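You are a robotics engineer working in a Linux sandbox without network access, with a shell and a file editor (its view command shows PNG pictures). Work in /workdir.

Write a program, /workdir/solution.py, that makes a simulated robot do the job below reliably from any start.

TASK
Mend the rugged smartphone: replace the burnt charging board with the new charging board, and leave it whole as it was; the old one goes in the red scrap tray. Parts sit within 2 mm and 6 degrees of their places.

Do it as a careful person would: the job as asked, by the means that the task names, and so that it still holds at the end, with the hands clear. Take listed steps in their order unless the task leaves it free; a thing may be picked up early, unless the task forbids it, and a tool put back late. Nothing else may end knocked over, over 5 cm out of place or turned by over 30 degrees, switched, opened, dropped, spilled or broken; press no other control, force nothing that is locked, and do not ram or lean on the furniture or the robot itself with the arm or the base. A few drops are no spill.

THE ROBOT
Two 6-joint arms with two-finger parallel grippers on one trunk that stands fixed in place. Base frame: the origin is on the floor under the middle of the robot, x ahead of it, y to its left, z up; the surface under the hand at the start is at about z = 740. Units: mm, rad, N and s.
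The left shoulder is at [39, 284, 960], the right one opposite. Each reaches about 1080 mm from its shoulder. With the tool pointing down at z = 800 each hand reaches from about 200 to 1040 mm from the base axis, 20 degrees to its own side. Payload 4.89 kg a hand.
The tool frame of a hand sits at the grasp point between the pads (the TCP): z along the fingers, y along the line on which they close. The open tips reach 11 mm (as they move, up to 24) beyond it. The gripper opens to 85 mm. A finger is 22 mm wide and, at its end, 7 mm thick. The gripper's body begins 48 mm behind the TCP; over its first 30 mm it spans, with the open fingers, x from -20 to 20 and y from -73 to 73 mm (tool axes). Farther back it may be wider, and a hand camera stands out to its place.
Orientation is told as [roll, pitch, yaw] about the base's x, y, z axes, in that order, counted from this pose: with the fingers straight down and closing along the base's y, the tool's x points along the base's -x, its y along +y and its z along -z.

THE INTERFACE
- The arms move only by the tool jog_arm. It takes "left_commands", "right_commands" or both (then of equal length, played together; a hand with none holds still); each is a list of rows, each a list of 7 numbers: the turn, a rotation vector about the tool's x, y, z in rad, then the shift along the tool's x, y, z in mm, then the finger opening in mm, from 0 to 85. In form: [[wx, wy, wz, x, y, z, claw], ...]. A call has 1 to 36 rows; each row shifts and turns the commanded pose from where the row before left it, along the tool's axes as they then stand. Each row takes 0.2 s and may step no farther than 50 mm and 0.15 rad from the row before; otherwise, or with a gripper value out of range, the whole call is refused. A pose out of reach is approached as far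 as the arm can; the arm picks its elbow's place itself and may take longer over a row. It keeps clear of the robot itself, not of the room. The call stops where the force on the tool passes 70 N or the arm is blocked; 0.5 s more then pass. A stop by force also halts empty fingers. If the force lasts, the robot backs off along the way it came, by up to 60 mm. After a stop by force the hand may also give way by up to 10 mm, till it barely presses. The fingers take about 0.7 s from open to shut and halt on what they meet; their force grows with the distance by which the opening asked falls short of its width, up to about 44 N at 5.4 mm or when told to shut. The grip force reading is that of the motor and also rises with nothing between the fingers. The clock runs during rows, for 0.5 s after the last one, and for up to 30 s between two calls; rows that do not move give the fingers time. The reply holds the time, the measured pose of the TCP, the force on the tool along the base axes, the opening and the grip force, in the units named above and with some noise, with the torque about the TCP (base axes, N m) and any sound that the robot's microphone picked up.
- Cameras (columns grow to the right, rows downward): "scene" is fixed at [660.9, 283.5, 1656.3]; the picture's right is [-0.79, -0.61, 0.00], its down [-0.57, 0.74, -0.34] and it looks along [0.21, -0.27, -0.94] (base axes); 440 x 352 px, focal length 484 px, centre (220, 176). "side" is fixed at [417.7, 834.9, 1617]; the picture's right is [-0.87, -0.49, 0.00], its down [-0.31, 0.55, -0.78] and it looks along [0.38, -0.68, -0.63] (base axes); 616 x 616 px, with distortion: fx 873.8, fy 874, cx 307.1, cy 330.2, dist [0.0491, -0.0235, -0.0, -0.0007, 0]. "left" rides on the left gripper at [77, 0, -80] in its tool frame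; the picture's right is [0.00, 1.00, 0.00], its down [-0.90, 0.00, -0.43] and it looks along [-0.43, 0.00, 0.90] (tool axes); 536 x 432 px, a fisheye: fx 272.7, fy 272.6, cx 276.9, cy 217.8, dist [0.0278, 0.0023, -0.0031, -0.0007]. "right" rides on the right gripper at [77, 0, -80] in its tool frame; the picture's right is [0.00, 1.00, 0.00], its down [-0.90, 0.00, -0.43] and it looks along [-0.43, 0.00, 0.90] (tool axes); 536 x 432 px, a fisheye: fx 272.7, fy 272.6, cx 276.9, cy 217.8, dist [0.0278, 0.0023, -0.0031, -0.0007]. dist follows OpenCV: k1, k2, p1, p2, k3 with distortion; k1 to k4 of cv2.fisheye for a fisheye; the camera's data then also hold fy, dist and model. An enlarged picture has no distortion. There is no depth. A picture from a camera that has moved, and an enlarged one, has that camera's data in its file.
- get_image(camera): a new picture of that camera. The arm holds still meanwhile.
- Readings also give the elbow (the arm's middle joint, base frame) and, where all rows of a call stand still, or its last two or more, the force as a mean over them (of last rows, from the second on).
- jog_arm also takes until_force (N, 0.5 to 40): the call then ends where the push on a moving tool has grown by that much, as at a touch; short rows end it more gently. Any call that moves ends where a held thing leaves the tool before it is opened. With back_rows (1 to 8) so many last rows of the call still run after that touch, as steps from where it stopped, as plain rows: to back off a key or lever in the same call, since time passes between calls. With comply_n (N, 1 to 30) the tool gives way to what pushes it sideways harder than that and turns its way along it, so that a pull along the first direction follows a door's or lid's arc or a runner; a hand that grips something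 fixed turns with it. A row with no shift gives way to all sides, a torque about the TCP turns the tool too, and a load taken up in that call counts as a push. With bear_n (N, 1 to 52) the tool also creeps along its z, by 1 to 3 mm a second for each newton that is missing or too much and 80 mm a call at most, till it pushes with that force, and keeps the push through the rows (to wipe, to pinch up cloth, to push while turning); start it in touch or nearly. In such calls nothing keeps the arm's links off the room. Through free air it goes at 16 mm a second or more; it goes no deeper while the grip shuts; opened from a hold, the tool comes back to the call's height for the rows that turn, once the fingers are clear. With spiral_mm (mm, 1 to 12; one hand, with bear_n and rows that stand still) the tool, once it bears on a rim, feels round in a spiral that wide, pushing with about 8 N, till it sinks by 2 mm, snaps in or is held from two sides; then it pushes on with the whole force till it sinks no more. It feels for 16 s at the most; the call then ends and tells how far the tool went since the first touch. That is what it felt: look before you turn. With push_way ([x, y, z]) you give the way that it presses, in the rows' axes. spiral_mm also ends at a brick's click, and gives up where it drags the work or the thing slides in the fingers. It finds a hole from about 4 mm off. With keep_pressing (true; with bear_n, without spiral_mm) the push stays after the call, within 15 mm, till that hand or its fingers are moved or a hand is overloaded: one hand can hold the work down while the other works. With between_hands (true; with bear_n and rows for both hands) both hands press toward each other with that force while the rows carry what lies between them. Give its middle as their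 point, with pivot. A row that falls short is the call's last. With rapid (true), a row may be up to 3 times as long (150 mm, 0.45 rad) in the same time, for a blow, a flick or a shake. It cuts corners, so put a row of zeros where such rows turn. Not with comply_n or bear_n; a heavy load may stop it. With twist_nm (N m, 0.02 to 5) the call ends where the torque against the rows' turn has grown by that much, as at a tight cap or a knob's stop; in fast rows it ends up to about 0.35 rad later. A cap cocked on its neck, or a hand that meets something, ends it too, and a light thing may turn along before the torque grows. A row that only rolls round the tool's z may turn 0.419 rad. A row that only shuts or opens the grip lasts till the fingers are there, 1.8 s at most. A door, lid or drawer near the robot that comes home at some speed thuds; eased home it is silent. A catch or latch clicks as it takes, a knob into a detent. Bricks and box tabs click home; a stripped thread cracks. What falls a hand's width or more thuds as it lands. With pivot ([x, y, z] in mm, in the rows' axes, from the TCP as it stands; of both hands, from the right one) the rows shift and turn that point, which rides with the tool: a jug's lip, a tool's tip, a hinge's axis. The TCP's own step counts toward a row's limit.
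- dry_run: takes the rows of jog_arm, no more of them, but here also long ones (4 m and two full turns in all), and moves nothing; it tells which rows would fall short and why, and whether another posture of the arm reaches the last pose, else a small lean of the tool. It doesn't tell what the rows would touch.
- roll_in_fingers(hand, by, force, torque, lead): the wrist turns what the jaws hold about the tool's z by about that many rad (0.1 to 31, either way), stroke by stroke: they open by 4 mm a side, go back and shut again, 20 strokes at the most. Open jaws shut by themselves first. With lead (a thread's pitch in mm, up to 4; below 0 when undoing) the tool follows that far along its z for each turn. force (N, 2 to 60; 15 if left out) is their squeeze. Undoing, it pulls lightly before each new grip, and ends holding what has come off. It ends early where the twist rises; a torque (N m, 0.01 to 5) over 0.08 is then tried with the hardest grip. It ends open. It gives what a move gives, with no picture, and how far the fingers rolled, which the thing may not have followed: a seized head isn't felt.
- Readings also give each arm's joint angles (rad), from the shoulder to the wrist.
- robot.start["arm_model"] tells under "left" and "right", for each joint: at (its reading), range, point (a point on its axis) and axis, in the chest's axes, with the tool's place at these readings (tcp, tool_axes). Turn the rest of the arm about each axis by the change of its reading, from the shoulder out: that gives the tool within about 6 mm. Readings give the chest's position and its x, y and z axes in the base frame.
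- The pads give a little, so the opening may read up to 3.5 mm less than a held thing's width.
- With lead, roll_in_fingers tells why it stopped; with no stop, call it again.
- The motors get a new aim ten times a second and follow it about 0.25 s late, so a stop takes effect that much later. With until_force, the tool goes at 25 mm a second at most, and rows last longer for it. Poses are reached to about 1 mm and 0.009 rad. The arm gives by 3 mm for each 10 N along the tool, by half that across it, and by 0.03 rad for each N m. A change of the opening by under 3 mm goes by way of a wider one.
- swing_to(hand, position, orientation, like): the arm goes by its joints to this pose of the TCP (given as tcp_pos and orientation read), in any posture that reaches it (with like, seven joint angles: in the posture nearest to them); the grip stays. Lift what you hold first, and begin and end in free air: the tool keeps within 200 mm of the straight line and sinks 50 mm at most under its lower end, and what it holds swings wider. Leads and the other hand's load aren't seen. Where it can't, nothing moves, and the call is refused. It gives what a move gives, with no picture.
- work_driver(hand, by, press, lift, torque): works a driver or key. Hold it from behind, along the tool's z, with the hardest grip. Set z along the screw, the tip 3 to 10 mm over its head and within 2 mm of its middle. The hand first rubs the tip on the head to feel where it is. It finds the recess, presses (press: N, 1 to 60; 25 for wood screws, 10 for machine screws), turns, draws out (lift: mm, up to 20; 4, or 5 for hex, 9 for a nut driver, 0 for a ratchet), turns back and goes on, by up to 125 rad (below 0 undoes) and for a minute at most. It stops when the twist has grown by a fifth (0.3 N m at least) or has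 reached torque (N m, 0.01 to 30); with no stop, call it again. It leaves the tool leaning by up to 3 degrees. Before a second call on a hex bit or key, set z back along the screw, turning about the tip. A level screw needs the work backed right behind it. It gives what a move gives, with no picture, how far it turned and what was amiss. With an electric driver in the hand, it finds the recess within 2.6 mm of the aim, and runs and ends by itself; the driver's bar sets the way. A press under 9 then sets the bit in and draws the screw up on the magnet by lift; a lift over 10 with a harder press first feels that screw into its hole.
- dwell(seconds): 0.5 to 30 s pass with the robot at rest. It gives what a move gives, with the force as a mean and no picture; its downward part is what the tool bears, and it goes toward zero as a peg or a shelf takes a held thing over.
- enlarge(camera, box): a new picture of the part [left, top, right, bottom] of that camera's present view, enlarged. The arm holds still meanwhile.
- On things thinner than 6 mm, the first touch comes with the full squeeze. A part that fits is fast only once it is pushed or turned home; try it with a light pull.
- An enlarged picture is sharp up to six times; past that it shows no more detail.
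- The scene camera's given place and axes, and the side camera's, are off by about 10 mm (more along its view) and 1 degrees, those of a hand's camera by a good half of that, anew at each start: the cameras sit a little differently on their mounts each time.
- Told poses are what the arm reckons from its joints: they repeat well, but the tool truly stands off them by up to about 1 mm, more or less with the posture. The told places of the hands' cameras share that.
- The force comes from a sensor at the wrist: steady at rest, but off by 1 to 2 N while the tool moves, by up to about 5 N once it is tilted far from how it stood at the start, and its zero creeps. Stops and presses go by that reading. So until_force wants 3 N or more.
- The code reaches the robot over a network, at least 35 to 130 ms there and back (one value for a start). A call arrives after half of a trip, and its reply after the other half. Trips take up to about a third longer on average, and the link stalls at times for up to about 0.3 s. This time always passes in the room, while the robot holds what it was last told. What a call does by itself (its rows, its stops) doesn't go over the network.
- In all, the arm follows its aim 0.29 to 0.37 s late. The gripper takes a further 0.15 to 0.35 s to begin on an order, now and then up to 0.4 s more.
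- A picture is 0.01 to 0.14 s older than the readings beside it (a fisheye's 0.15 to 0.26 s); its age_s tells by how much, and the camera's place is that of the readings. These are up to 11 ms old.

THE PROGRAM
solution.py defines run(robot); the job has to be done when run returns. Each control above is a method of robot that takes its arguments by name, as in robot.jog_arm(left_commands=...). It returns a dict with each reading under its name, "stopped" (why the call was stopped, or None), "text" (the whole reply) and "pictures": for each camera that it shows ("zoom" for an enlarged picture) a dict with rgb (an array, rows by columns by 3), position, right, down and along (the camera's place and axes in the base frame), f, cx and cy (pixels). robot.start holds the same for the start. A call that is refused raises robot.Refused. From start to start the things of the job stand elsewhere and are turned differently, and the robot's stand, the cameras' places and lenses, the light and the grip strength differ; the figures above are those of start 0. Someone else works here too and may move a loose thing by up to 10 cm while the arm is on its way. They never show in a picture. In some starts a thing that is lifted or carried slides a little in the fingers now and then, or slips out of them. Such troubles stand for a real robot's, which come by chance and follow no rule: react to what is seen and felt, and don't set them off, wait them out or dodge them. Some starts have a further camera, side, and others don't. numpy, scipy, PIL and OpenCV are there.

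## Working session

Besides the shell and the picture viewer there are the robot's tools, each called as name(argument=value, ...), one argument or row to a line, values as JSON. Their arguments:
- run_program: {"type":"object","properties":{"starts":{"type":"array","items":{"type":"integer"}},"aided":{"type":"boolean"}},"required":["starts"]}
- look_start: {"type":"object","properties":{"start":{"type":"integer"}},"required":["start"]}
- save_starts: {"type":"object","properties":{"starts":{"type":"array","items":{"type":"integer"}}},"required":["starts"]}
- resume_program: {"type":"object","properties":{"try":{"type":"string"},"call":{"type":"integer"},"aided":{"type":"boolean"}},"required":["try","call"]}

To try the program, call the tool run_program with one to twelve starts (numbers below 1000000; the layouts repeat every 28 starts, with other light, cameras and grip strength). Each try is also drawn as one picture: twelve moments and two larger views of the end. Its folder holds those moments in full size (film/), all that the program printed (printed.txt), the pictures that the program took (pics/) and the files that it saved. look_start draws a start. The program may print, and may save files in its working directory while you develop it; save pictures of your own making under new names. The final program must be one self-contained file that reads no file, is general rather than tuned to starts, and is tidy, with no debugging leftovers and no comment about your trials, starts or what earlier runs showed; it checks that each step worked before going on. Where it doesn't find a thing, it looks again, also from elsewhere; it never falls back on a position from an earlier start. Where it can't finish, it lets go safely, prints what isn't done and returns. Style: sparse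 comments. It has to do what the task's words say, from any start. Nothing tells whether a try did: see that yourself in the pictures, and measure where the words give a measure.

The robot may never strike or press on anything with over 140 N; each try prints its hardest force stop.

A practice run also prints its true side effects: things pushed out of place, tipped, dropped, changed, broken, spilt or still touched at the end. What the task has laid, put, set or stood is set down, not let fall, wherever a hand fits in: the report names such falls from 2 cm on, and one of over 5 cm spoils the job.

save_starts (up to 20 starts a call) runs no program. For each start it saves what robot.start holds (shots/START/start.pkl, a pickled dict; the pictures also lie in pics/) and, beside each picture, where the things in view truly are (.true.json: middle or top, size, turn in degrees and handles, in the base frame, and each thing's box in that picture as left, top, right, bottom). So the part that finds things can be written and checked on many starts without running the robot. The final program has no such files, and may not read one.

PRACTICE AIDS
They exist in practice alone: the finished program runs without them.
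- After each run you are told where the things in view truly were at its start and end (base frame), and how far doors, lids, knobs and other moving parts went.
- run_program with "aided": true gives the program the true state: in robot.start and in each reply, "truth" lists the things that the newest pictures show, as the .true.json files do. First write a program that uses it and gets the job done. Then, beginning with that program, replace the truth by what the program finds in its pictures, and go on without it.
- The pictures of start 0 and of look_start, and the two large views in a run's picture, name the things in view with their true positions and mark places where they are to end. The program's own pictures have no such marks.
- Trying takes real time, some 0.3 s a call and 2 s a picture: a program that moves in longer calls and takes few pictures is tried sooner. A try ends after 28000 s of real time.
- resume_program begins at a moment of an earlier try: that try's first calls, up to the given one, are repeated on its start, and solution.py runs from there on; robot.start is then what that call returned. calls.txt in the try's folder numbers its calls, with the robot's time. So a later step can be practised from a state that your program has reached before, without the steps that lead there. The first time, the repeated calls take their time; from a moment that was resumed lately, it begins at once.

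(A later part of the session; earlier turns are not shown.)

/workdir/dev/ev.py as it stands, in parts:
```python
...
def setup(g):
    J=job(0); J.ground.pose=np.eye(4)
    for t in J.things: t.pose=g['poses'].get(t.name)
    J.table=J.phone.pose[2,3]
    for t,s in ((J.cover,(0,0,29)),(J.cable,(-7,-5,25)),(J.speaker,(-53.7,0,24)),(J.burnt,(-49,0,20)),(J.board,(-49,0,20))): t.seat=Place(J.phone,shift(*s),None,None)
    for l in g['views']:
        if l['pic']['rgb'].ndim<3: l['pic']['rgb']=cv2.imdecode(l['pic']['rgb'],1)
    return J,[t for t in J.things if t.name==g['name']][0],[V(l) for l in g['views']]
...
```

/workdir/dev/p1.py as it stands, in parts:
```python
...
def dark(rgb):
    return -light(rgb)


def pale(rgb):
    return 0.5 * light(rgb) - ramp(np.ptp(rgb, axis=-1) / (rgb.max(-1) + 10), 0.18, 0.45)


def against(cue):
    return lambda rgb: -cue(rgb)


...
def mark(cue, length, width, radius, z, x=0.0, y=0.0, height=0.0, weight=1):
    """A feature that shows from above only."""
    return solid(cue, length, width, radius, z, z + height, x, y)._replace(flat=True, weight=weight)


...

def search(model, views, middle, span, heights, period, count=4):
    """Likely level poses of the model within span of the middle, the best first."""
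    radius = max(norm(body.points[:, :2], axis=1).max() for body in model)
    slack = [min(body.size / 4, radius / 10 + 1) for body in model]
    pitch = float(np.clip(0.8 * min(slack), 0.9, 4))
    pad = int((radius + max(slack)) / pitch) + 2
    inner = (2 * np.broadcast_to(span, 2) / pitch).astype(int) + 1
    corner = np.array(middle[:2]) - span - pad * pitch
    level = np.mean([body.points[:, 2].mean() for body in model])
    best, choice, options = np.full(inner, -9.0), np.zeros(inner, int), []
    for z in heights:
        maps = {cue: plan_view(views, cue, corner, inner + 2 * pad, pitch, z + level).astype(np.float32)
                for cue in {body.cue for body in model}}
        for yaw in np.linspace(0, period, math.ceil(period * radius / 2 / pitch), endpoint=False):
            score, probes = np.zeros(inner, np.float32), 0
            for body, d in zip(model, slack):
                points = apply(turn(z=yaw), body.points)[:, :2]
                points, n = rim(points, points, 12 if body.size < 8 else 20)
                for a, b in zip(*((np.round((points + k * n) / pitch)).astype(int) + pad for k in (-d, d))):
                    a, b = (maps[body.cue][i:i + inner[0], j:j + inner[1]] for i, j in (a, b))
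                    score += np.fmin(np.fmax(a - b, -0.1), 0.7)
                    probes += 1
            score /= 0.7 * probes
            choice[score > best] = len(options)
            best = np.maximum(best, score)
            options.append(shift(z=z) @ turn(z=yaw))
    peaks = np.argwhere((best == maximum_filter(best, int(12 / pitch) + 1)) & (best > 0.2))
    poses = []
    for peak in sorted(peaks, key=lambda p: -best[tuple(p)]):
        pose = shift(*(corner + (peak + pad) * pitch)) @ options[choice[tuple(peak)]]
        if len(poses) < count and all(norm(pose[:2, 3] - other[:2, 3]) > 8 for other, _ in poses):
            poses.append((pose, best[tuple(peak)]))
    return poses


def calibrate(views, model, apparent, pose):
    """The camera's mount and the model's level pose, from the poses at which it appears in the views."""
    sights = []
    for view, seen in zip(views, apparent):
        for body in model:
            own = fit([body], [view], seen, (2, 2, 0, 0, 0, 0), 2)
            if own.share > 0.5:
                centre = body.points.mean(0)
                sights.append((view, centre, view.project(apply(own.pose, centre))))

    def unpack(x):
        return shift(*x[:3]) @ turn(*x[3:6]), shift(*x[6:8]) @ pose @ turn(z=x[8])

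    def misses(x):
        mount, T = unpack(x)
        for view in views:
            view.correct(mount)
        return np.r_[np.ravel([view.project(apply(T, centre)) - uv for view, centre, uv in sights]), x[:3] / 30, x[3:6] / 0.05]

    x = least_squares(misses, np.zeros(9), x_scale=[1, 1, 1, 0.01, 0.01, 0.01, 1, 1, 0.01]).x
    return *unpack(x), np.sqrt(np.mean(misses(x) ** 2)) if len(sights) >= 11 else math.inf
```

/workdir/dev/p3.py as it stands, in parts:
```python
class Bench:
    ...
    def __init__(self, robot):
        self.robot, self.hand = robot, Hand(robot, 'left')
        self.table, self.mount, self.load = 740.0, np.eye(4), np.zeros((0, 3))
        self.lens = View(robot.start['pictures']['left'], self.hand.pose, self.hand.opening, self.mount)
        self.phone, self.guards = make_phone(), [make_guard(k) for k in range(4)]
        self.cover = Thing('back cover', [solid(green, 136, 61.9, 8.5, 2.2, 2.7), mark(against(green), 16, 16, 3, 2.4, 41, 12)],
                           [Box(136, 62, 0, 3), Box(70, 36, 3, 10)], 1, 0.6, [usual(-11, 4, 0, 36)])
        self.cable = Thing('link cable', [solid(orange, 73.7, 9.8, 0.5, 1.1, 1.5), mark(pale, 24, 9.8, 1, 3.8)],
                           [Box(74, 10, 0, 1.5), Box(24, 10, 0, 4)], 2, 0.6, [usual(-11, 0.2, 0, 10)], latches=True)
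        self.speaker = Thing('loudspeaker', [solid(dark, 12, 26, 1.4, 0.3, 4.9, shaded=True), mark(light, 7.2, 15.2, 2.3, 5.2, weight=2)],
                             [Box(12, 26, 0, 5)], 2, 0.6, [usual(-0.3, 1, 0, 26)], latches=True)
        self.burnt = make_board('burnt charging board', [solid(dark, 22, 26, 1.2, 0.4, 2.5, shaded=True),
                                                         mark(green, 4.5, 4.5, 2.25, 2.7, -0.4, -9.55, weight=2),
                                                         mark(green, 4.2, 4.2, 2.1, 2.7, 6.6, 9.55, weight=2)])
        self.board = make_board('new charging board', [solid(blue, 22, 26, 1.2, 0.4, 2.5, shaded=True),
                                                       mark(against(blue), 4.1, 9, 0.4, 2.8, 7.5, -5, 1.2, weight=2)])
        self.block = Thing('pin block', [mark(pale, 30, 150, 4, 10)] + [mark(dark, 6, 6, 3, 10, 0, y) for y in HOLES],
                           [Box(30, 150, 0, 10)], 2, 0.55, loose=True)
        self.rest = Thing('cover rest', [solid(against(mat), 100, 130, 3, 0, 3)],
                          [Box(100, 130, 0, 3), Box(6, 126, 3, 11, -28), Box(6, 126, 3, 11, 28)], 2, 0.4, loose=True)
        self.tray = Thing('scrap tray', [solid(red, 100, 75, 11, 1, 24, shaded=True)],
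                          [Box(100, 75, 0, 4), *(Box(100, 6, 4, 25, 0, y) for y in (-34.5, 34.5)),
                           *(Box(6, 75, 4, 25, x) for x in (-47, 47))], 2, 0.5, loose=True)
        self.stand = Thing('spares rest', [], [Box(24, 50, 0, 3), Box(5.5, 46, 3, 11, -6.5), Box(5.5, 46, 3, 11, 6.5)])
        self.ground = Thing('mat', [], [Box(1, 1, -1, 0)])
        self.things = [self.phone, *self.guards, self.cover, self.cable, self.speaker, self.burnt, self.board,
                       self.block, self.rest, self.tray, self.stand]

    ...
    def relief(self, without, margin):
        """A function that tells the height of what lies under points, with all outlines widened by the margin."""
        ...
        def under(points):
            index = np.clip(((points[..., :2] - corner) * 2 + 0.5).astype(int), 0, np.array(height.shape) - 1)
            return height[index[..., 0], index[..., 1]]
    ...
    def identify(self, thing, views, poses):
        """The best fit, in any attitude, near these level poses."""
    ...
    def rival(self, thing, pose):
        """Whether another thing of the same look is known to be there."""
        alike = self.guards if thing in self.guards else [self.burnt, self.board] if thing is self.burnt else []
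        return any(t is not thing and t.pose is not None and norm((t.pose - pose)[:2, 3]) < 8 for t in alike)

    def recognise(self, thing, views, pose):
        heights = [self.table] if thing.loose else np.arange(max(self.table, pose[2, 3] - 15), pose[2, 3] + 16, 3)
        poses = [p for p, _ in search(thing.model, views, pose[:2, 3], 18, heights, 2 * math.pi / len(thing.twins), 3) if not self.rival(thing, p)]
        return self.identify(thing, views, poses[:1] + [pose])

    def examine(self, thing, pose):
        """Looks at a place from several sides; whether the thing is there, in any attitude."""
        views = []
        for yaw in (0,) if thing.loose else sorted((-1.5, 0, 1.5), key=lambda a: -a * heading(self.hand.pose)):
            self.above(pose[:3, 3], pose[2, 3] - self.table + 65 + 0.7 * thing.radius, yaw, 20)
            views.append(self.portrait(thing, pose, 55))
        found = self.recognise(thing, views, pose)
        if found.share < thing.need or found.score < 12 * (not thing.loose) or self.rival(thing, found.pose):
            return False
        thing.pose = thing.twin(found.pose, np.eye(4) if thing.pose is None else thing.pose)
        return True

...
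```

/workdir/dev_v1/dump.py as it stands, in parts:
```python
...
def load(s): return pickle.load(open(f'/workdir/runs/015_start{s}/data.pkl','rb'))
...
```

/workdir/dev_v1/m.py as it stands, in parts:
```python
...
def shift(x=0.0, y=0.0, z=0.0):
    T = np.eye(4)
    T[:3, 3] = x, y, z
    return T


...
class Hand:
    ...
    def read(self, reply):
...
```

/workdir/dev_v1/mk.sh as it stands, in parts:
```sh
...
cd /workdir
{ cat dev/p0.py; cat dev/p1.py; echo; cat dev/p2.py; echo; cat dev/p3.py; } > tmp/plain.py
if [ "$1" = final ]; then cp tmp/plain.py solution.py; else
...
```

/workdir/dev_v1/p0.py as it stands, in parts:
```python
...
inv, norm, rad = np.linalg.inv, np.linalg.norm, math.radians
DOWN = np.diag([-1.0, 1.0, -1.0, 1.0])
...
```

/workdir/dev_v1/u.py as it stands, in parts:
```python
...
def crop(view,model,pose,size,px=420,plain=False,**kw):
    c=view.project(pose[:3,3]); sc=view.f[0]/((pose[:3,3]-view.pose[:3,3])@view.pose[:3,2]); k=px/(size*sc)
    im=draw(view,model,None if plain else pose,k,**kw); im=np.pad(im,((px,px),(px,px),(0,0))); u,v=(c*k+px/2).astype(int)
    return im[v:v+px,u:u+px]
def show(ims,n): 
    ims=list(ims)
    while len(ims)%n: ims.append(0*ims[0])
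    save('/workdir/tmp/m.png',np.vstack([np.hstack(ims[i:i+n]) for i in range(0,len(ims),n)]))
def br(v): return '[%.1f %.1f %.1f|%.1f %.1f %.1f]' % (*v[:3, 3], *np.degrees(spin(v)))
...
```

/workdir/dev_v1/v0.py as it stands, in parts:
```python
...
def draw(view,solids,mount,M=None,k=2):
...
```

View /workdir/tmp/m.png

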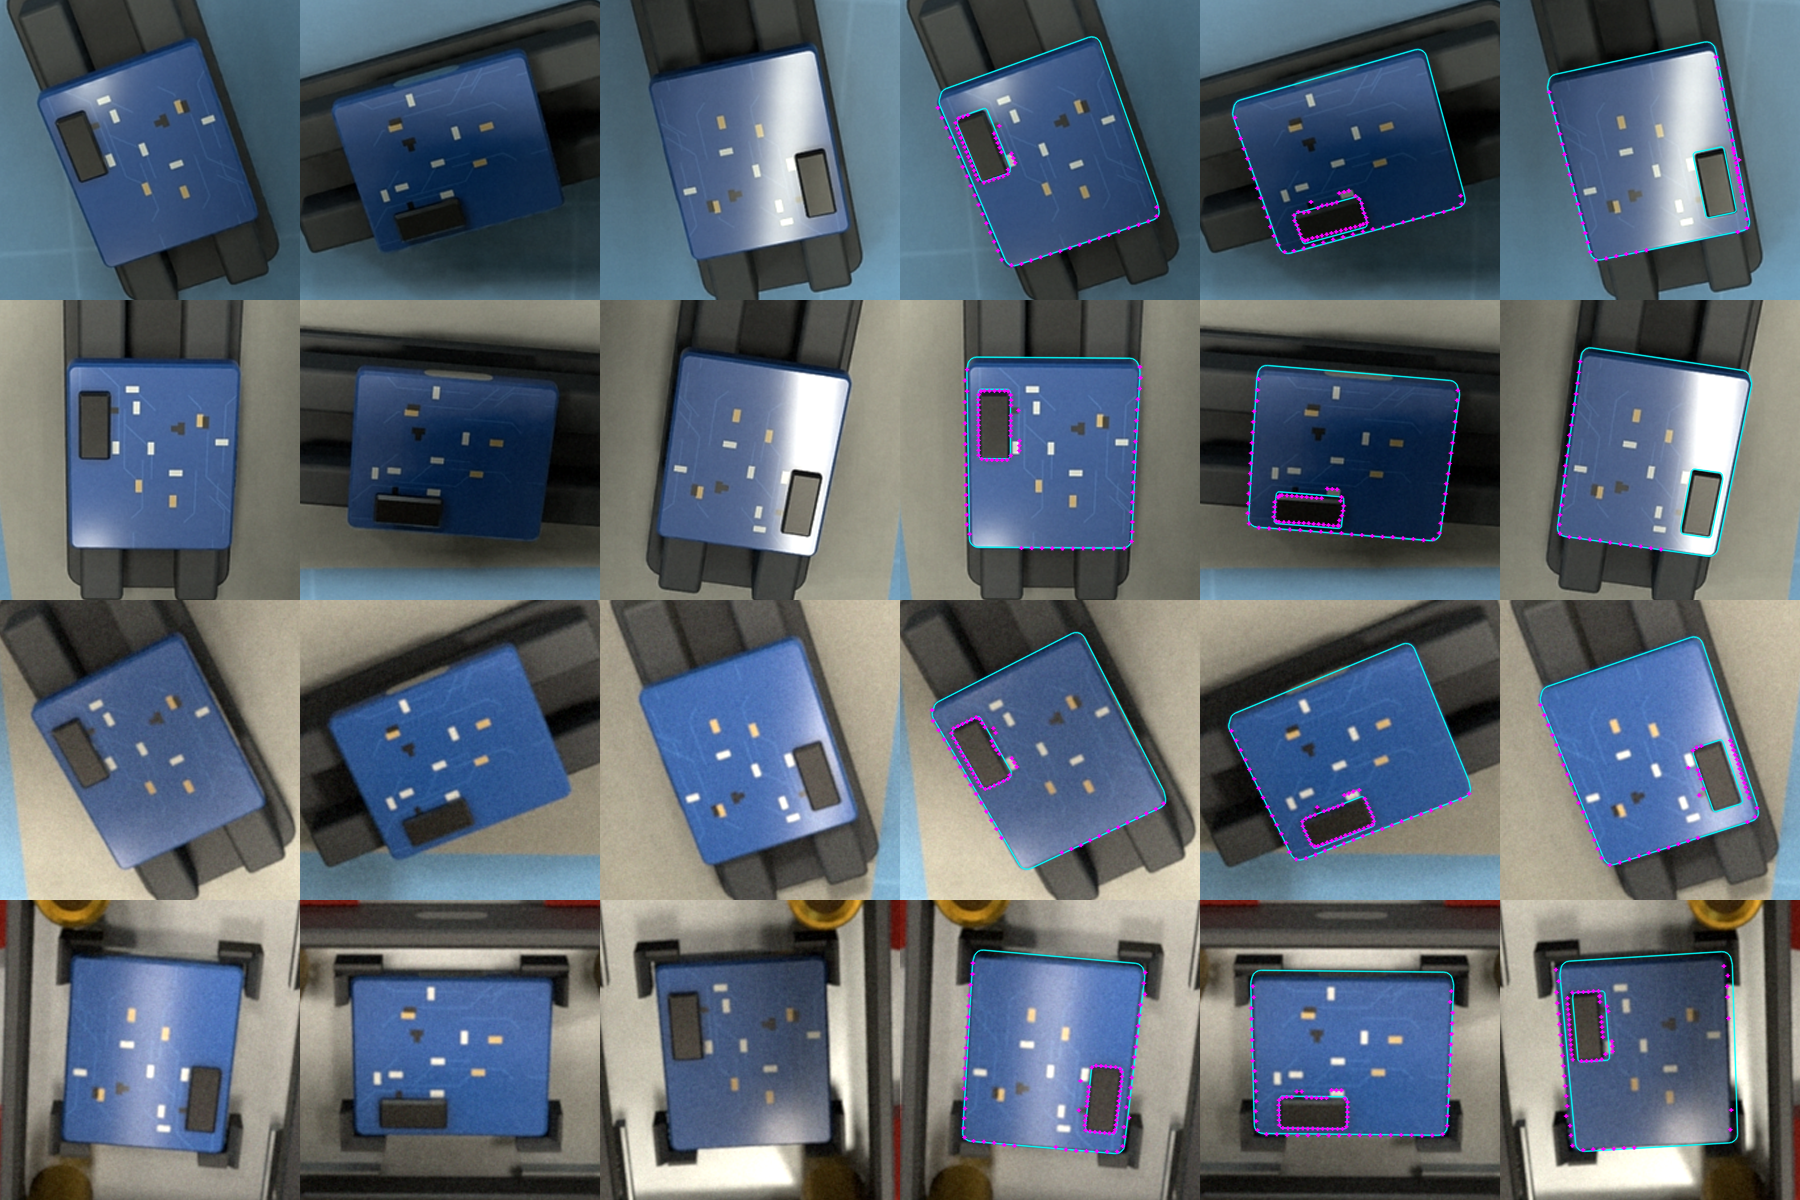

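```bash
cd /workdir && python3 - <<'E'
p1=open('dev/p1.py').read()
p1=p1.replace('''def pale(rgb):''','''def black(rgb):
    return dark(rgb[..., 2:])


def pale(rgb):''')
p1=p1.replace('''                    score += np.fmin(np.fmax(a - b, -0.1), 0.7)
                    probes += 1''','''                    score += body.weight * np.fmin(np.fmax(a - b, -0.1), 0.7)
                    probes += body.weight''')
open('dev/p1.py','w').write(p1)
p3=open('dev/p3.py').read()
p3=p3.replace("mark(against(blue), 4.1, 9, 0.4, 2.8, 7.5, -5, 1.2, weight=2)","mark(black, 4.1, 9, 0.4, 2.8, 7.5, -5, 1.2, weight=2)")
p3=p3.replace("mark(light, 7.2, 15.2, 2.3, 5.2, weight=2)","mark(light, 7.2, 15.2, 2.3, 5.2, weight=3)")
open('dev/p3.py','w').write(p3)
E
export OMP_NUM_THREADS=1 OPENBLAS_NUM_THREADS=1; python3 dev/ev.py examine speaker > tmp/o.txt; grep -v ^false tmp/o.txt; grep ^false tmp/o.txt | sort -k6 -n -r | head -8; python3 dev/ev.py examine board | cut -c1-70
```

```text
MISS  start1   470 udspeaker sh 0.55 sc   34 tilt  37 z 22.4 err  12.9 seed  13.7 true tilt 0 dyaw 0
MISS  start12  246 udspeaker sh 0.54 sc   16 tilt  41 z 16.2 err  13.6 seed  16.7 true tilt 0 dyaw -1
MISS  start4   224 udspeaker sh 0.70 sc   75 tilt  40 z 15.5 err  16.5 seed  14.9 true tilt 0 dyaw 1
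MISS  start7   263 udspeaker sh 0.59 sc   29 tilt  41 z 15.3 err  14.4 seed  16.2 true tilt 0 dyaw 0
MISS  start7   327 udspeaker sh 0.72 sc   68 tilt  39 z 15.0 err  14.6 seed  14.6 true tilt 0 dyaw 0
MISS  start7   343 udspeaker sh 0.73 sc   87 tilt  41 z 22.5 err  10.8 seed  10.6 true tilt 0 dyaw 1
MISS  start7   471 udspeaker sh 0.74 sc   83 tilt  41 z 23.0 err  10.9 seed  10.7 true tilt 0 dyaw -179
TRUE  start1   262 udspeaker sh 0.90 sc  147 tilt   1 z 24.5 err   1.8 seed  19.5 true tilt 0 dyaw -0
TRUE  start15  380 udspeaker sh 0.93 sc  217 tilt   0 z 24.8 err   0.7 seed  17.3 true tilt 0 dyaw -0
TRUE  start15  394 udspeaker sh 0.92 sc  211 tilt   1 z 24.8 err   0.7 seed  18.7 true tilt 0 dyaw -0
TRUE  start15  408 udspeaker sh 0.93 sc  211 tilt   1 z 24.4 err   0.5 seed  17.7 true tilt 0 dyaw 0
TRUE  start15  424 udspeaker sh 0.92 sc  205 tilt   1 z 24.7 err   0.5 seed  17.8 true tilt 0 dyaw 0
TRUE  start15  444 udspeaker sh 0.95 sc  253 tilt   0 z  0.1 err   0.5 seed   1.3 true tilt 0 dyaw 0
TRUE  start15  535 udspeaker sh 0.89 sc  188 tilt   1 z -0.0 err   0.5 seed   0.5 true tilt 0 dyaw 180
TRUE  start15  551 udspeaker sh 0.87 sc  159 tilt   0 z -0.5 err   0.8 seed  11.0 true tilt 0 dyaw -0
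TRUE  start16  302 udspeaker sh 0.89 sc  184 tilt  14 z 23.1 err   0.9 seed   0.9 true tilt 14 dyaw -0
TRUE  start16  321 udspeaker sh 0.91 sc  175 tilt  21 z 22.8 err   0.9 seed   1.6 true tilt 21 dyaw -0
TRUE  start16  336 udspeaker sh 0.93 sc  179 tilt  22 z 23.0 err   0.7 seed   0.7 true tilt 22 dyaw -0
TRUE  start16  352 udspeaker sh 0.82 sc  129 tilt  22 z 22.5 err   0.5 seed   0.7 true tilt 22 dyaw -0
TRUE  start19  461 udspeaker sh 0.98 sc  239 tilt   0 z -0.1 err   1.4 seed   1.8 true tilt 0 dyaw 0
TRUE  start19  480 udspeaker sh 0.96 sc  200 tilt   0 z -0.2 err   1.3 seed   1.4 true tilt 0 dyaw -0
TRUE  start19  501 udspeaker sh 0.98 sc  220 tilt   1 z  0.0 err   1.4 seed   2.0 true tilt 0 dyaw -0
TRUE  start4   240 udspeaker sh 0.76 sc  157 tilt   1 z 24.9 err   1.6 seed   2.8 true tilt 0 dyaw -0
TRUE  start4   458 udspeaker sh 0.80 sc  174 tilt   0 z 24.7 err   1.8 seed   2.5 true tilt 0 dyaw 0
TRUE  start4   467 udspeaker sh 0.83 sc  177 tilt   1 z 24.4 err   2.1 seed   1.8 true tilt 0 dyaw 0
TRUE  start5   349 udspeaker sh 0.92 sc  186 tilt   0 z 24.2 err   1.9 seed  16.7 true tilt 0 dyaw -0
TRUE  start7   362 udspeaker sh 0.93 sc  193 tilt   1 z 24.7 err   1.1 seed  11.0 true tilt 0 dyaw -0
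TRUE  start7   378 udspeaker sh 0.92 sc  214 tilt   1 z 25.3 err   0.8 seed  11.7 true tilt 0 dyaw -0
TRUE  start7   394 udspeaker sh 0.94 sc  218 tilt   2 z 24.8 err   1.0 seed  11.8 true tilt 0 dyaw -0
TRUE  start7   410 udspeaker sh 0.94 sc  229 tilt   1 z 25.1 err   0.9 seed  11.4 true tilt 0 dyaw -0
TRUE  start7   425 udspeaker sh 0.94 sc  212 tilt   2 z 24.5 err   1.2 seed  12.9 true tilt 0 dyaw -0
TRUE  start7   440 udspeaker sh 0.95 sc  212 tilt   1 z 24.8 err   1.1 seed  12.4 true tilt 0 dyaw -0
TRUE  start7   454 udspeaker sh 0.95 sc  221 tilt   1 z 24.6 err   1.3 seed  11.3 true tilt 0 dyaw -0
TRUE  start7   493 udspeaker sh 0.94 sc  223 tilt   1 z 24.7 err   1.1 seed  10.9 true tilt 0 dyaw -0
false start18  449 udspeaker sh 0.74 sc   24 tilt 108 z 29.0 err  45.1 seed  44.3 
false start1   460 udspeaker sh 0.74 sc   40 tilt 106 z 34.2 err  42.9 seed  39.8 
false start18  418 udspeaker sh 0.71 sc   38 tilt 107 z 28.7 err  39.2 seed  39.8 
false start1   318 udspeaker sh 0.70 sc   24 tilt 115 z 29.3 err  52.7 seed  54.6 
false start12  444 udspeaker sh 0.69 sc   85 tilt  62 z 35.1 err  91.7 seed  96.8 
false start18  386 udspeaker sh 0.68 sc   43 tilt  42 z 15.2 err  29.2 seed  30.3 
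false start12  424 udspeaker sh 0.68 sc   83 tilt  63 z 35.3 err  96.9 seed  96.8 
false start12  395 udspeaker sh 0.68 sc   43 tilt 109 z 34.5 err  97.7 seed  98.5 
TRUE  start1    28 ing board sh 0.83 sc   62 tilt   1 z 10.8 err   0.4
TRUE  start10   28 ing board sh 0.94 sc   77 tilt   0 z 10.8 err   1.1
TRUE  start10  447 ing board sh 0.79 sc   70 tilt   1 z  4.1 err   0.9
TRUE  start10  470 ing board sh 0.70 sc   72 tilt   2 z 20.4 err   1.5
TRUE  start12   28 ing board sh 0.96 sc  102 tilt   0 z 10.7 err   1.2
TRUE  start15   28 ing board sh 0.98 sc   96 tilt   0 z 10.8 err   0.9
TRUE  start15  464 ing board sh 0.91 sc  143 tilt   4 z -0.1 err   0.8
TRUE  start15  489 ing board sh 0.99 sc  158 tilt   3 z  4.4 err   1.1
TRUE  start15  529 ing board sh 0.92 sc  114 tilt   2 z 20.4 err   1.2
TRUE  start16   28 ing board sh 0.97 sc   65 tilt   1 z 11.0 err   1.1
TRUE  start18   28 ing board sh 0.89 sc   56 tilt   1 z 11.0 err   0.6
TRUE  start18   50 ing board sh 0.97 sc   85 tilt   0 z 11.0 err   0.6
TRUE  start19   28 ing board sh 0.89 sc   94 tilt   1 z 10.7 err   0.8
TRUE  start19  441 ing board sh 0.91 sc  128 tilt   0 z 20.0 err   0.7
TRUE  start2    28 ing board sh 1.00 sc   77 tilt   1 z 10.8 err   0.5
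TRUE  start4    28 ing board sh 0.88 sc   79 tilt   1 z 11.0 err   0.7
TRUE  start4   302 ing board sh 0.95 sc   68 tilt 175 z  3.4 err   2.0
TRUE  start4   330 ing board sh 0.99 sc   71 tilt 175 z  3.7 err   1.9
TRUE  start4   347 ing board sh 0.97 sc   53 tilt 173 z  3.7 err   2.0
TRUE  start4   370 ing board sh 1.00 sc   64 tilt 175 z  3.8 err   1.7
TRUE  start4   396 ing board sh 0.90 sc   36 tilt 173 z 23.6 err   1.9
TRUE  start4   436 ing board sh 0.89 sc   52 tilt 177 z 23.4 err   2.0
TRUE  start5    28 ing board sh 0.97 sc   83 tilt   1 z 10.5 err   0.7
TRUE  start5   392 ing board sh 0.97 sc  166 tilt   2 z  3.8 err   0.5
TRUE  start5   415 ing board sh 0.92 sc  128 tilt   0 z 19.8 err   0.3
TRUE  start7    28 ing board sh 0.91 sc   90 tilt   2 z 10.6 err   0.9
TRUE  start8    28 ing board sh 0.92 sc   89 tilt   2 z 10.8 err   0.8
TRUE  start8   449 ing board sh 0.88 sc  105 tilt   2 z 19.9 err   0.6
false start4   320 ing board sh 0.19 sc  -26 tilt 173 z  4.2 err  15.8
```

```bash
cd /workdir && cat > dev/t9.py <<'E'
exec(open('/workdir/dev/ev.py').read().split("if __name__")[0])
ims=[]
for run,call in (('025_start4',224),('025_start7',263),('025_start7',343),('025_start12',246),('025_start1',470)):
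    for g in pickle.load(open(f'tmp/set_{run}.pkl','rb')):
        if g['call']==call:
            J,thing,views=setup(g); t=g['truth'][0]; pose=g['seed']
            heights = np.arange(max(J.table, pose[2, 3] - 15), pose[2, 3] + 16, 3)
            print(run,call,t['centre'],br(pose),[(br(p),round(float(w),2)) for p,w in search(thing.model, views, pose[:2, 3], 18, heights, math.pi, 3)])
            f=J.recognise(thing,views,pose)
            ims+=[crop(v,thing.model,f.pose,60,px=300) for v in views]
show(ims,6)
E
python3 dev/t9.py
```

```text
025_start4 224 [734.0, 50.0, 768.0] [724.5 41.3 771.2|-6.0 -42.0 2.0] [('[723.8 50.7 756.2|0.0 0.0 0.0]', 0.92), ('[733.9 49.2 756.2|0.0 0.0 0.0]', 0.82), ('[723.8 39.1 756.2|0.0 0.0 0.0]', 0.75)]
025_start7 263 [733.0, 150.0, 768.0] [718.6 152.1 756.9|1.0 82.0 2.0] [('[726.5 149.9 750.9|0.0 0.0 0.0]', 0.9), ('[725.1 160.0 750.9|0.0 0.0 0.0]', 0.77), ('[735.2 167.2 762.9|0.0 0.0 90.0]', 0.65)]
025_start7 343 [733.0, 150.0, 768.0] [721.2 148.5 763.3|-2.0 41.0 -2.0] [('[726.2 150.7 751.3|0.0 0.0 0.0]', 0.92), ('[736.3 133.4 763.3|0.0 0.0 90.0]', 0.7), ('[734.9 165.1 769.3|0.0 0.0 123.7]', 0.61)]
025_start12 246 [783.0, 50.0, 768.0] [769.2 48.9 755.4|62.0 64.0 73.0] [('[775.7 51.1 752.8|0.0 0.0 0.0]', 0.93), ('[774.2 38.1 755.8|0.0 0.0 0.0]', 0.71), ('[785.8 32.3 764.8|0.0 0.0 90.0]', 0.64)]
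025_start1 470 [784.0, 100.0, 768.0] [769.7 102.4 770.8|5.0 41.0 2.0] [('[773.3 98.8 758.8|0.0 0.0 0.0]', 0.9), ('[781.9 98.8 761.8|0.0 0.0 0.0]', 0.82), ('[773.3 110.3 755.8|0.0 0.0 0.0]', 0.81)]
```

View /workdir/tmp/m.png

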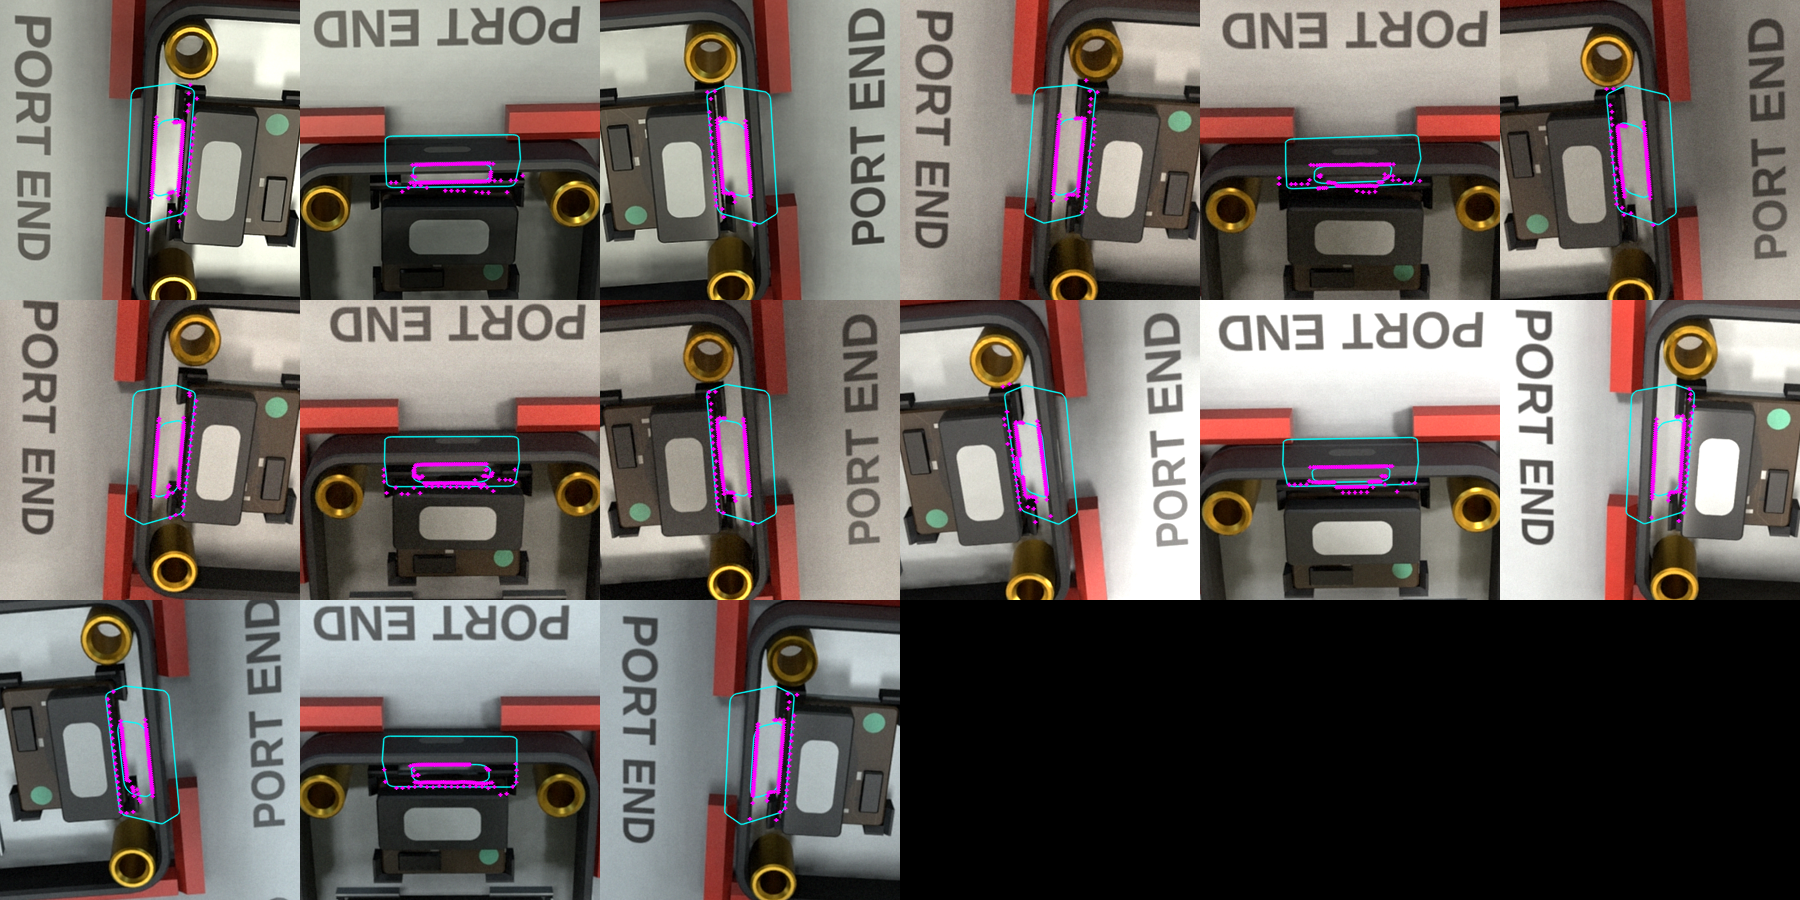

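```bash
cd /workdir && python3 - <<'E'
p1=open('dev/p1.py').read()
p1=p1.replace('''def search(model, views, middle, span, heights, period, count=4):
    """Likely level poses of the model within span of the middle, the best first."""''','''def search(model, views, middle, span, heights, period, under):
    """Likely level poses of the model within span of the middle and above what lies under it, the best first."""''')
p1=p1.replace('''    best, choice, options = np.full(inner, -9.0), np.zeros(inner, int), []
''','''    floor = under(corner + pitch * (pad + np.indices(inner).transpose(1, 2, 0)))
    best, choice, options = np.full(inner, -9.0), np.zeros(inner, int), []
''')
p1=p1.replace('''            score /= 0.7 * probes
''','''            score *= (floor < z + 4) / (0.7 * probes)
''')
old=p1[p1.index("    poses = []\n    for peak in sorted"):p1.index("def calibrate")]
p1=p1.replace(old,'''    poses = []
    for peak in sorted(peaks, key=lambda p: -best[tuple(p)]):
        pose = shift(*(corner + (peak + pad) * pitch)) @ options[choice[tuple(peak)]]
        if all(norm((pose - other)[:2, 3]) > 8 for other in poses):
            poses.append(pose)
            yield pose, best[tuple(peak)]


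''')
open('dev/p1.py','w').write(p1)
p3=open('dev/p3.py').read()
old=p3[p3.index("    def recognise("):p3.index("    def examine(")]
p3=p3.replace(old,'''    def guesses(self, thing, views, middle, span, heights, count):
        """Level poses at which the thing may be, the best first."""
        found = search(thing.model, views, middle, span, heights, 2 * math.pi / len(thing.twins), self.relief(thing, 2))
        return list(itertools.islice((pose for pose, _ in found if not self.rival(thing, pose)), count))

    def recognise(self, thing, views, pose):
        heights = [self.table] if thing.loose else np.arange(max(self.table, pose[2, 3] - 15), pose[2, 3] + 16, 3)
        return self.identify(thing, views, self.guesses(thing, views, pose[:2, 3], 18, heights, 1) + [pose])

''')
open('dev/p3.py','w').write(p3)
E
cat > dev/t9.py <<'E'
exec(open('/workdir/dev/ev.py').read().split("if __name__")[0])
def field(views):
    a,b=[(v.pose[:3,3],v.pose[:3,2]) for v in views]
    t=np.linalg.lstsq(np.c_[a[1],-b[1]],b[0]-a[0],rcond=None)[0]; return a[0]+a[1]*t[0]
def one(g):
    J,thing,views=setup(g); c=field(views)
    tr=[t for t in g['truth'] if np.abs(np.array(t['centre'])-c)[:2].max()<90 and not J.rival(thing,shift(*t['centre']))]
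    if not tr: return
    g['truth']=tr
    ps=J.guesses(thing,views,c[:2],90,J.table+np.arange(0,40,6),12)
    e=[norm((p[:3,3]-tr[0]['centre'])[:2]) for p in ps]
    k=next((i for i,x in enumerate(e) if x<8),-1)
    return f"{g['name'][:12]:12s} {g['run'][4:]:8s}{g['call']:4d} rank {k} of {len(ps)} dxy {e[k] if e else 0:.1f} dz {ps[k][2,3]-tr[0]['centre'][2] if e else 0:.1f} true {tr[0]['centre']} tilt {tr[0]['tilt']}"
G=[g for f in sorted(glob.glob('/workdir/tmp/set_*.pkl')) for g in pickle.load(open(f,'rb')) if g['kind']=='find']
with Pool(2) as p: print('\n'.join(sorted(filter(None,p.map(one,G,1)))))
E
export OMP_NUM_THREADS=1 OPENBLAS_NUM_THREADS=1; python3 dev/t9.py > tmp/o2.txt; grep -c "rank 0" tmp/o2.txt; grep -v "rank 0" tmp/o2.txt;  python3 dev/ev.py examine speaker > tmp/o.txt; grep ^MISS tmp/o.txt
```

```text
1
MISS  start15  394 udspeaker sh 0.63 sc   15 tilt 128 z 27.3 err  19.3 seed  18.7 true tilt 0 dyaw -0
MISS  start7   263 udspeaker sh 0.57 sc   30 tilt  40 z 15.2 err  14.5 seed  16.2 true tilt 0 dyaw 1
MISS  start7   343 udspeaker sh 0.73 sc   87 tilt  41 z 22.5 err  10.8 seed  10.6 true tilt 0 dyaw 1
```

```bash
cd /workdir && python3 - <<'E'
s=open('dev/t9.py').read()
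old=s[s.index("def field"):s.index("def one")]
s=s.replace(old,'''def field(views):
    return np.r_[np.mean([(v.tool@inv(DOWN)@shift(-25))[:2,3] for v in views],0),755]
''')
open('dev/t9.py','w').write(s)
E
export OMP_NUM_THREADS=1 OPENBLAS_NUM_THREADS=1; python3 dev/t9.py > tmp/o2.txt; grep -c "rank 0" tmp/o2.txt; grep -v "rank 0" tmp/o2.txt; grep "rank 0" tmp/o2.txt | grep speak
```

```text
71
corner guard start10  124 rank -1 of 5 dxy 41.3 dz -5.0 true [872.0, -150.0, 751.0] tilt 0
corner guard start8    66 rank 2 of 4 dxy 1.0 dz -4.4 true [846.0, 161.0, 780.0] tilt 0
loudspeaker  start1   252 rank -1 of 12 dxy 73.6 dz 7.5 true [784.0, 100.0, 768.0] tilt 0
loudspeaker  start1   268 rank 1 of 12 dxy 0.4 dz -4.5 true [784.0, 100.0, 768.0] tilt 0
loudspeaker  start1   482 rank 1 of 12 dxy 3.3 dz 1.5 true [784.0, 100.0, 768.0] tilt 0
loudspeaker  start12  236 rank 1 of 12 dxy 0.6 dz -3.2 true [783.0, 50.0, 768.0] tilt 0
loudspeaker  start12  252 rank 1 of 12 dxy 1.8 dz 8.8 true [783.0, 50.0, 768.0] tilt 0
loudspeaker  start15  376 rank -1 of 12 dxy 25.4 dz 8.1 true [733.0, 100.0, 768.0] tilt 0
loudspeaker  start16  282 rank 4 of 12 dxy 1.1 dz -1.8 true [787.0, 85.0, 766.0] tilt 14
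loudspeaker  start18  376 rank -1 of 12 dxy 21.9 dz 9.4 true [696.0, 115.0, 766.0] tilt 0
loudspeaker  start18  392 rank 6 of 12 dxy 2.0 dz -2.6 true [696.0, 115.0, 766.0] tilt 0
loudspeaker  start18  483 rank -1 of 12 dxy 12.8 dz -8.6 true [696.0, 115.0, 766.0] tilt 0
loudspeaker  start4   220 rank -1 of 12 dxy 72.7 dz -11.0 true [734.0, 50.0, 768.0] tilt 0
loudspeaker  start7   259 rank 1 of 12 dxy 1.2 dz -3.9 true [733.0, 150.0, 768.0] tilt 0
loudspeaker  start7   275 rank 1 of 12 dxy 1.2 dz -3.9 true [733.0, 150.0, 768.0] tilt 0
loudspeaker  start7   317 rank -1 of 12 dxy 40.2 dz -9.9 true [733.0, 150.0, 768.0] tilt 0
new charging start4   298 rank -1 of 12 dxy 131.3 dz 15.0 true [645.0, -15.0, 742.0] tilt 176
new charging start4   326 rank 8 of 12 dxy 4.1 dz 3.0 true [647.0, 22.0, 742.0] tilt 176
new charging start4   343 rank -1 of 12 dxy 95.5 dz 9.0 true [667.0, 38.0, 742.0] tilt 176
new charging start4   366 rank -1 of 12 dxy 115.4 dz 15.0 true [646.0, -6.0, 742.0] tilt 176
loudspeaker  start1   466 rank 0 of 12 dxy 1.6 dz -4.5 true [784.0, 100.0, 768.0] tilt 0
loudspeaker  start15  440 rank 0 of 12 dxy 1.8 dz 3.1 true [736.0, 173.0, 743.0] tilt 0
loudspeaker  start16  298 rank 0 of 12 dxy 0.5 dz 4.2 true [787.0, 85.0, 766.0] tilt 14
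loudspeaker  start18  313 rank 0 of 12 dxy 0.8 dz -2.6 true [696.0, 115.0, 766.0] tilt 0
loudspeaker  start19  457 rank 0 of 12 dxy 1.2 dz -3.5 true [775.0, 176.0, 743.0] tilt 0
loudspeaker  start19  476 rank 0 of 12 dxy 0.4 dz -3.5 true [773.0, 175.0, 743.0] tilt 0
loudspeaker  start19  497 rank 0 of 12 dxy 2.1 dz 2.5 true [767.0, 179.0, 743.0] tilt 0
loudspeaker  start4   236 rank 0 of 12 dxy 1.4 dz -5.0 true [734.0, 50.0, 768.0] tilt 0
loudspeaker  start5   345 rank 0 of 12 dxy 0.7 dz -4.4 true [783.0, 100.0, 768.0] tilt 0
```

```bash
cd /workdir && cp dev/t9.py dev/evf.py && cat > dev/t9.py <<'E'
exec(open('/workdir/dev/evf.py').read().split("def one(g):\n    J,thing,views=setup(g); c=")[0])
ims=[]
for run,call in (('025_start1',252),('025_start4',220),('025_start15',376),('025_start7',317),('025_start18',376),('025_start18',483)):
    for g in pickle.load(open(f'tmp/set_{run}.pkl','rb')):
        if g['call']==call:
            J,thing,views=setup(g); t=g['truth'][0]; c=field(views)
            r=list(itertools.islice(search(thing.model,views,c[:2],90,J.table+np.arange(0,40,6),math.pi,J.relief(thing,2)),12))
            print(run,call,t['centre'],c,[(p[:3,3].round().astype(int).tolist(),round(float(w),2)) for p,w in r])
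            ims+=[cv2.resize(draw(v,thing.model,r[0][0],1),(450,450),interpolation=cv2.INTER_AREA) for v in views]
show(ims,4)
E
python3 dev/t9.py
```

```text
025_start1 252 [784.0, 100.0, 768.0] [803.7  130.85 755.  ] [([774, 101, 758], 0.91), ([840, 98, 776], 0.82), ([771, 117, 776], 0.8), ([840, 117, 776], 0.79), ([843, 88, 770], 0.75), ([846, 110, 764], 0.72), ([799, 90, 776], 0.7), ([835, 106, 770], 0.7), ([802, 106, 764], 0.7), ([786, 83, 770], 0.69), ([889, 84, 770], 0.68), ([855, 120, 776], 0.68)]
025_start4 220 [734.0, 50.0, 768.0] [741.05  35.82 755.  ] [([724, 50, 757], 0.94), ([791, 75, 757], 0.8), ([749, 48, 769], 0.78), ([801, 75, 757], 0.78), ([792, 51, 769], 0.76), ([735, 29, 775], 0.72), ([748, 35, 775], 0.71), ([720, 64, 775], 0.71), ([784, 25, 757], 0.71), ([804, 67, 775], 0.7), ([824, 64, 769], 0.7), ([802, 25, 757], 0.7)]
025_start15 376 [733.0, 100.0, 768.0] [745.45 117.3  755.  ] [([725, 102, 758], 0.88), ([722, 117, 776], 0.8), ([794, 96, 770], 0.76), ([791, 117, 776], 0.76), ([801, 125, 758], 0.75), ([792, 75, 758], 0.71), ([749, 89, 776], 0.7), ([752, 105, 764], 0.69), ([802, 75, 758], 0.69), ([749, 115, 776], 0.68), ([743, 122, 770], 0.68), ([736, 75, 776], 0.67)]
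025_start7 317 [733.0, 150.0, 768.0] [676.55 172.6  755.  ] [([725, 152, 758], 0.94), ([725, 140, 758], 0.8), ([752, 150, 758], 0.79), ([725, 162, 758], 0.78), ([744, 150, 776], 0.76), ([718, 166, 776], 0.74), ([741, 172, 770], 0.72), ([718, 136, 776], 0.69), ([754, 85, 752], 0.65), ([745, 85, 764], 0.64), ([732, 133, 770], 0.64), ([765, 126, 758], 0.63)]
025_start18 376 [696.0, 115.0, 766.0] [740.25 125.2  755.  ] [([675, 96, 775], 0.8), ([751, 124, 757], 0.78), ([702, 94, 769], 0.78), ([747, 91, 763], 0.77), ([718, 124, 757], 0.76), ([732, 124, 757], 0.75), ([688, 130, 775], 0.74), ([741, 124, 757], 0.74), ([752, 74, 757], 0.72), ([747, 110, 763], 0.72), ([716, 74, 757], 0.71), ([675, 120, 775], 0.7)]
025_start18 483 [696.0, 115.0, 766.0] [740.1  123.03 755.  ] [([745, 95, 769], 0.84), ([726, 125, 757], 0.81), ([676, 105, 775], 0.79), ([738, 125, 757], 0.78), ([702, 94, 769], 0.78), ([688, 130, 775], 0.76), ([751, 125, 757], 0.72), ([709, 128, 775], 0.71), ([679, 128, 775], 0.7), ([689, 81, 769], 0.69), ([747, 109, 763], 0.68), ([685, 121, 757], 0.67)]
```

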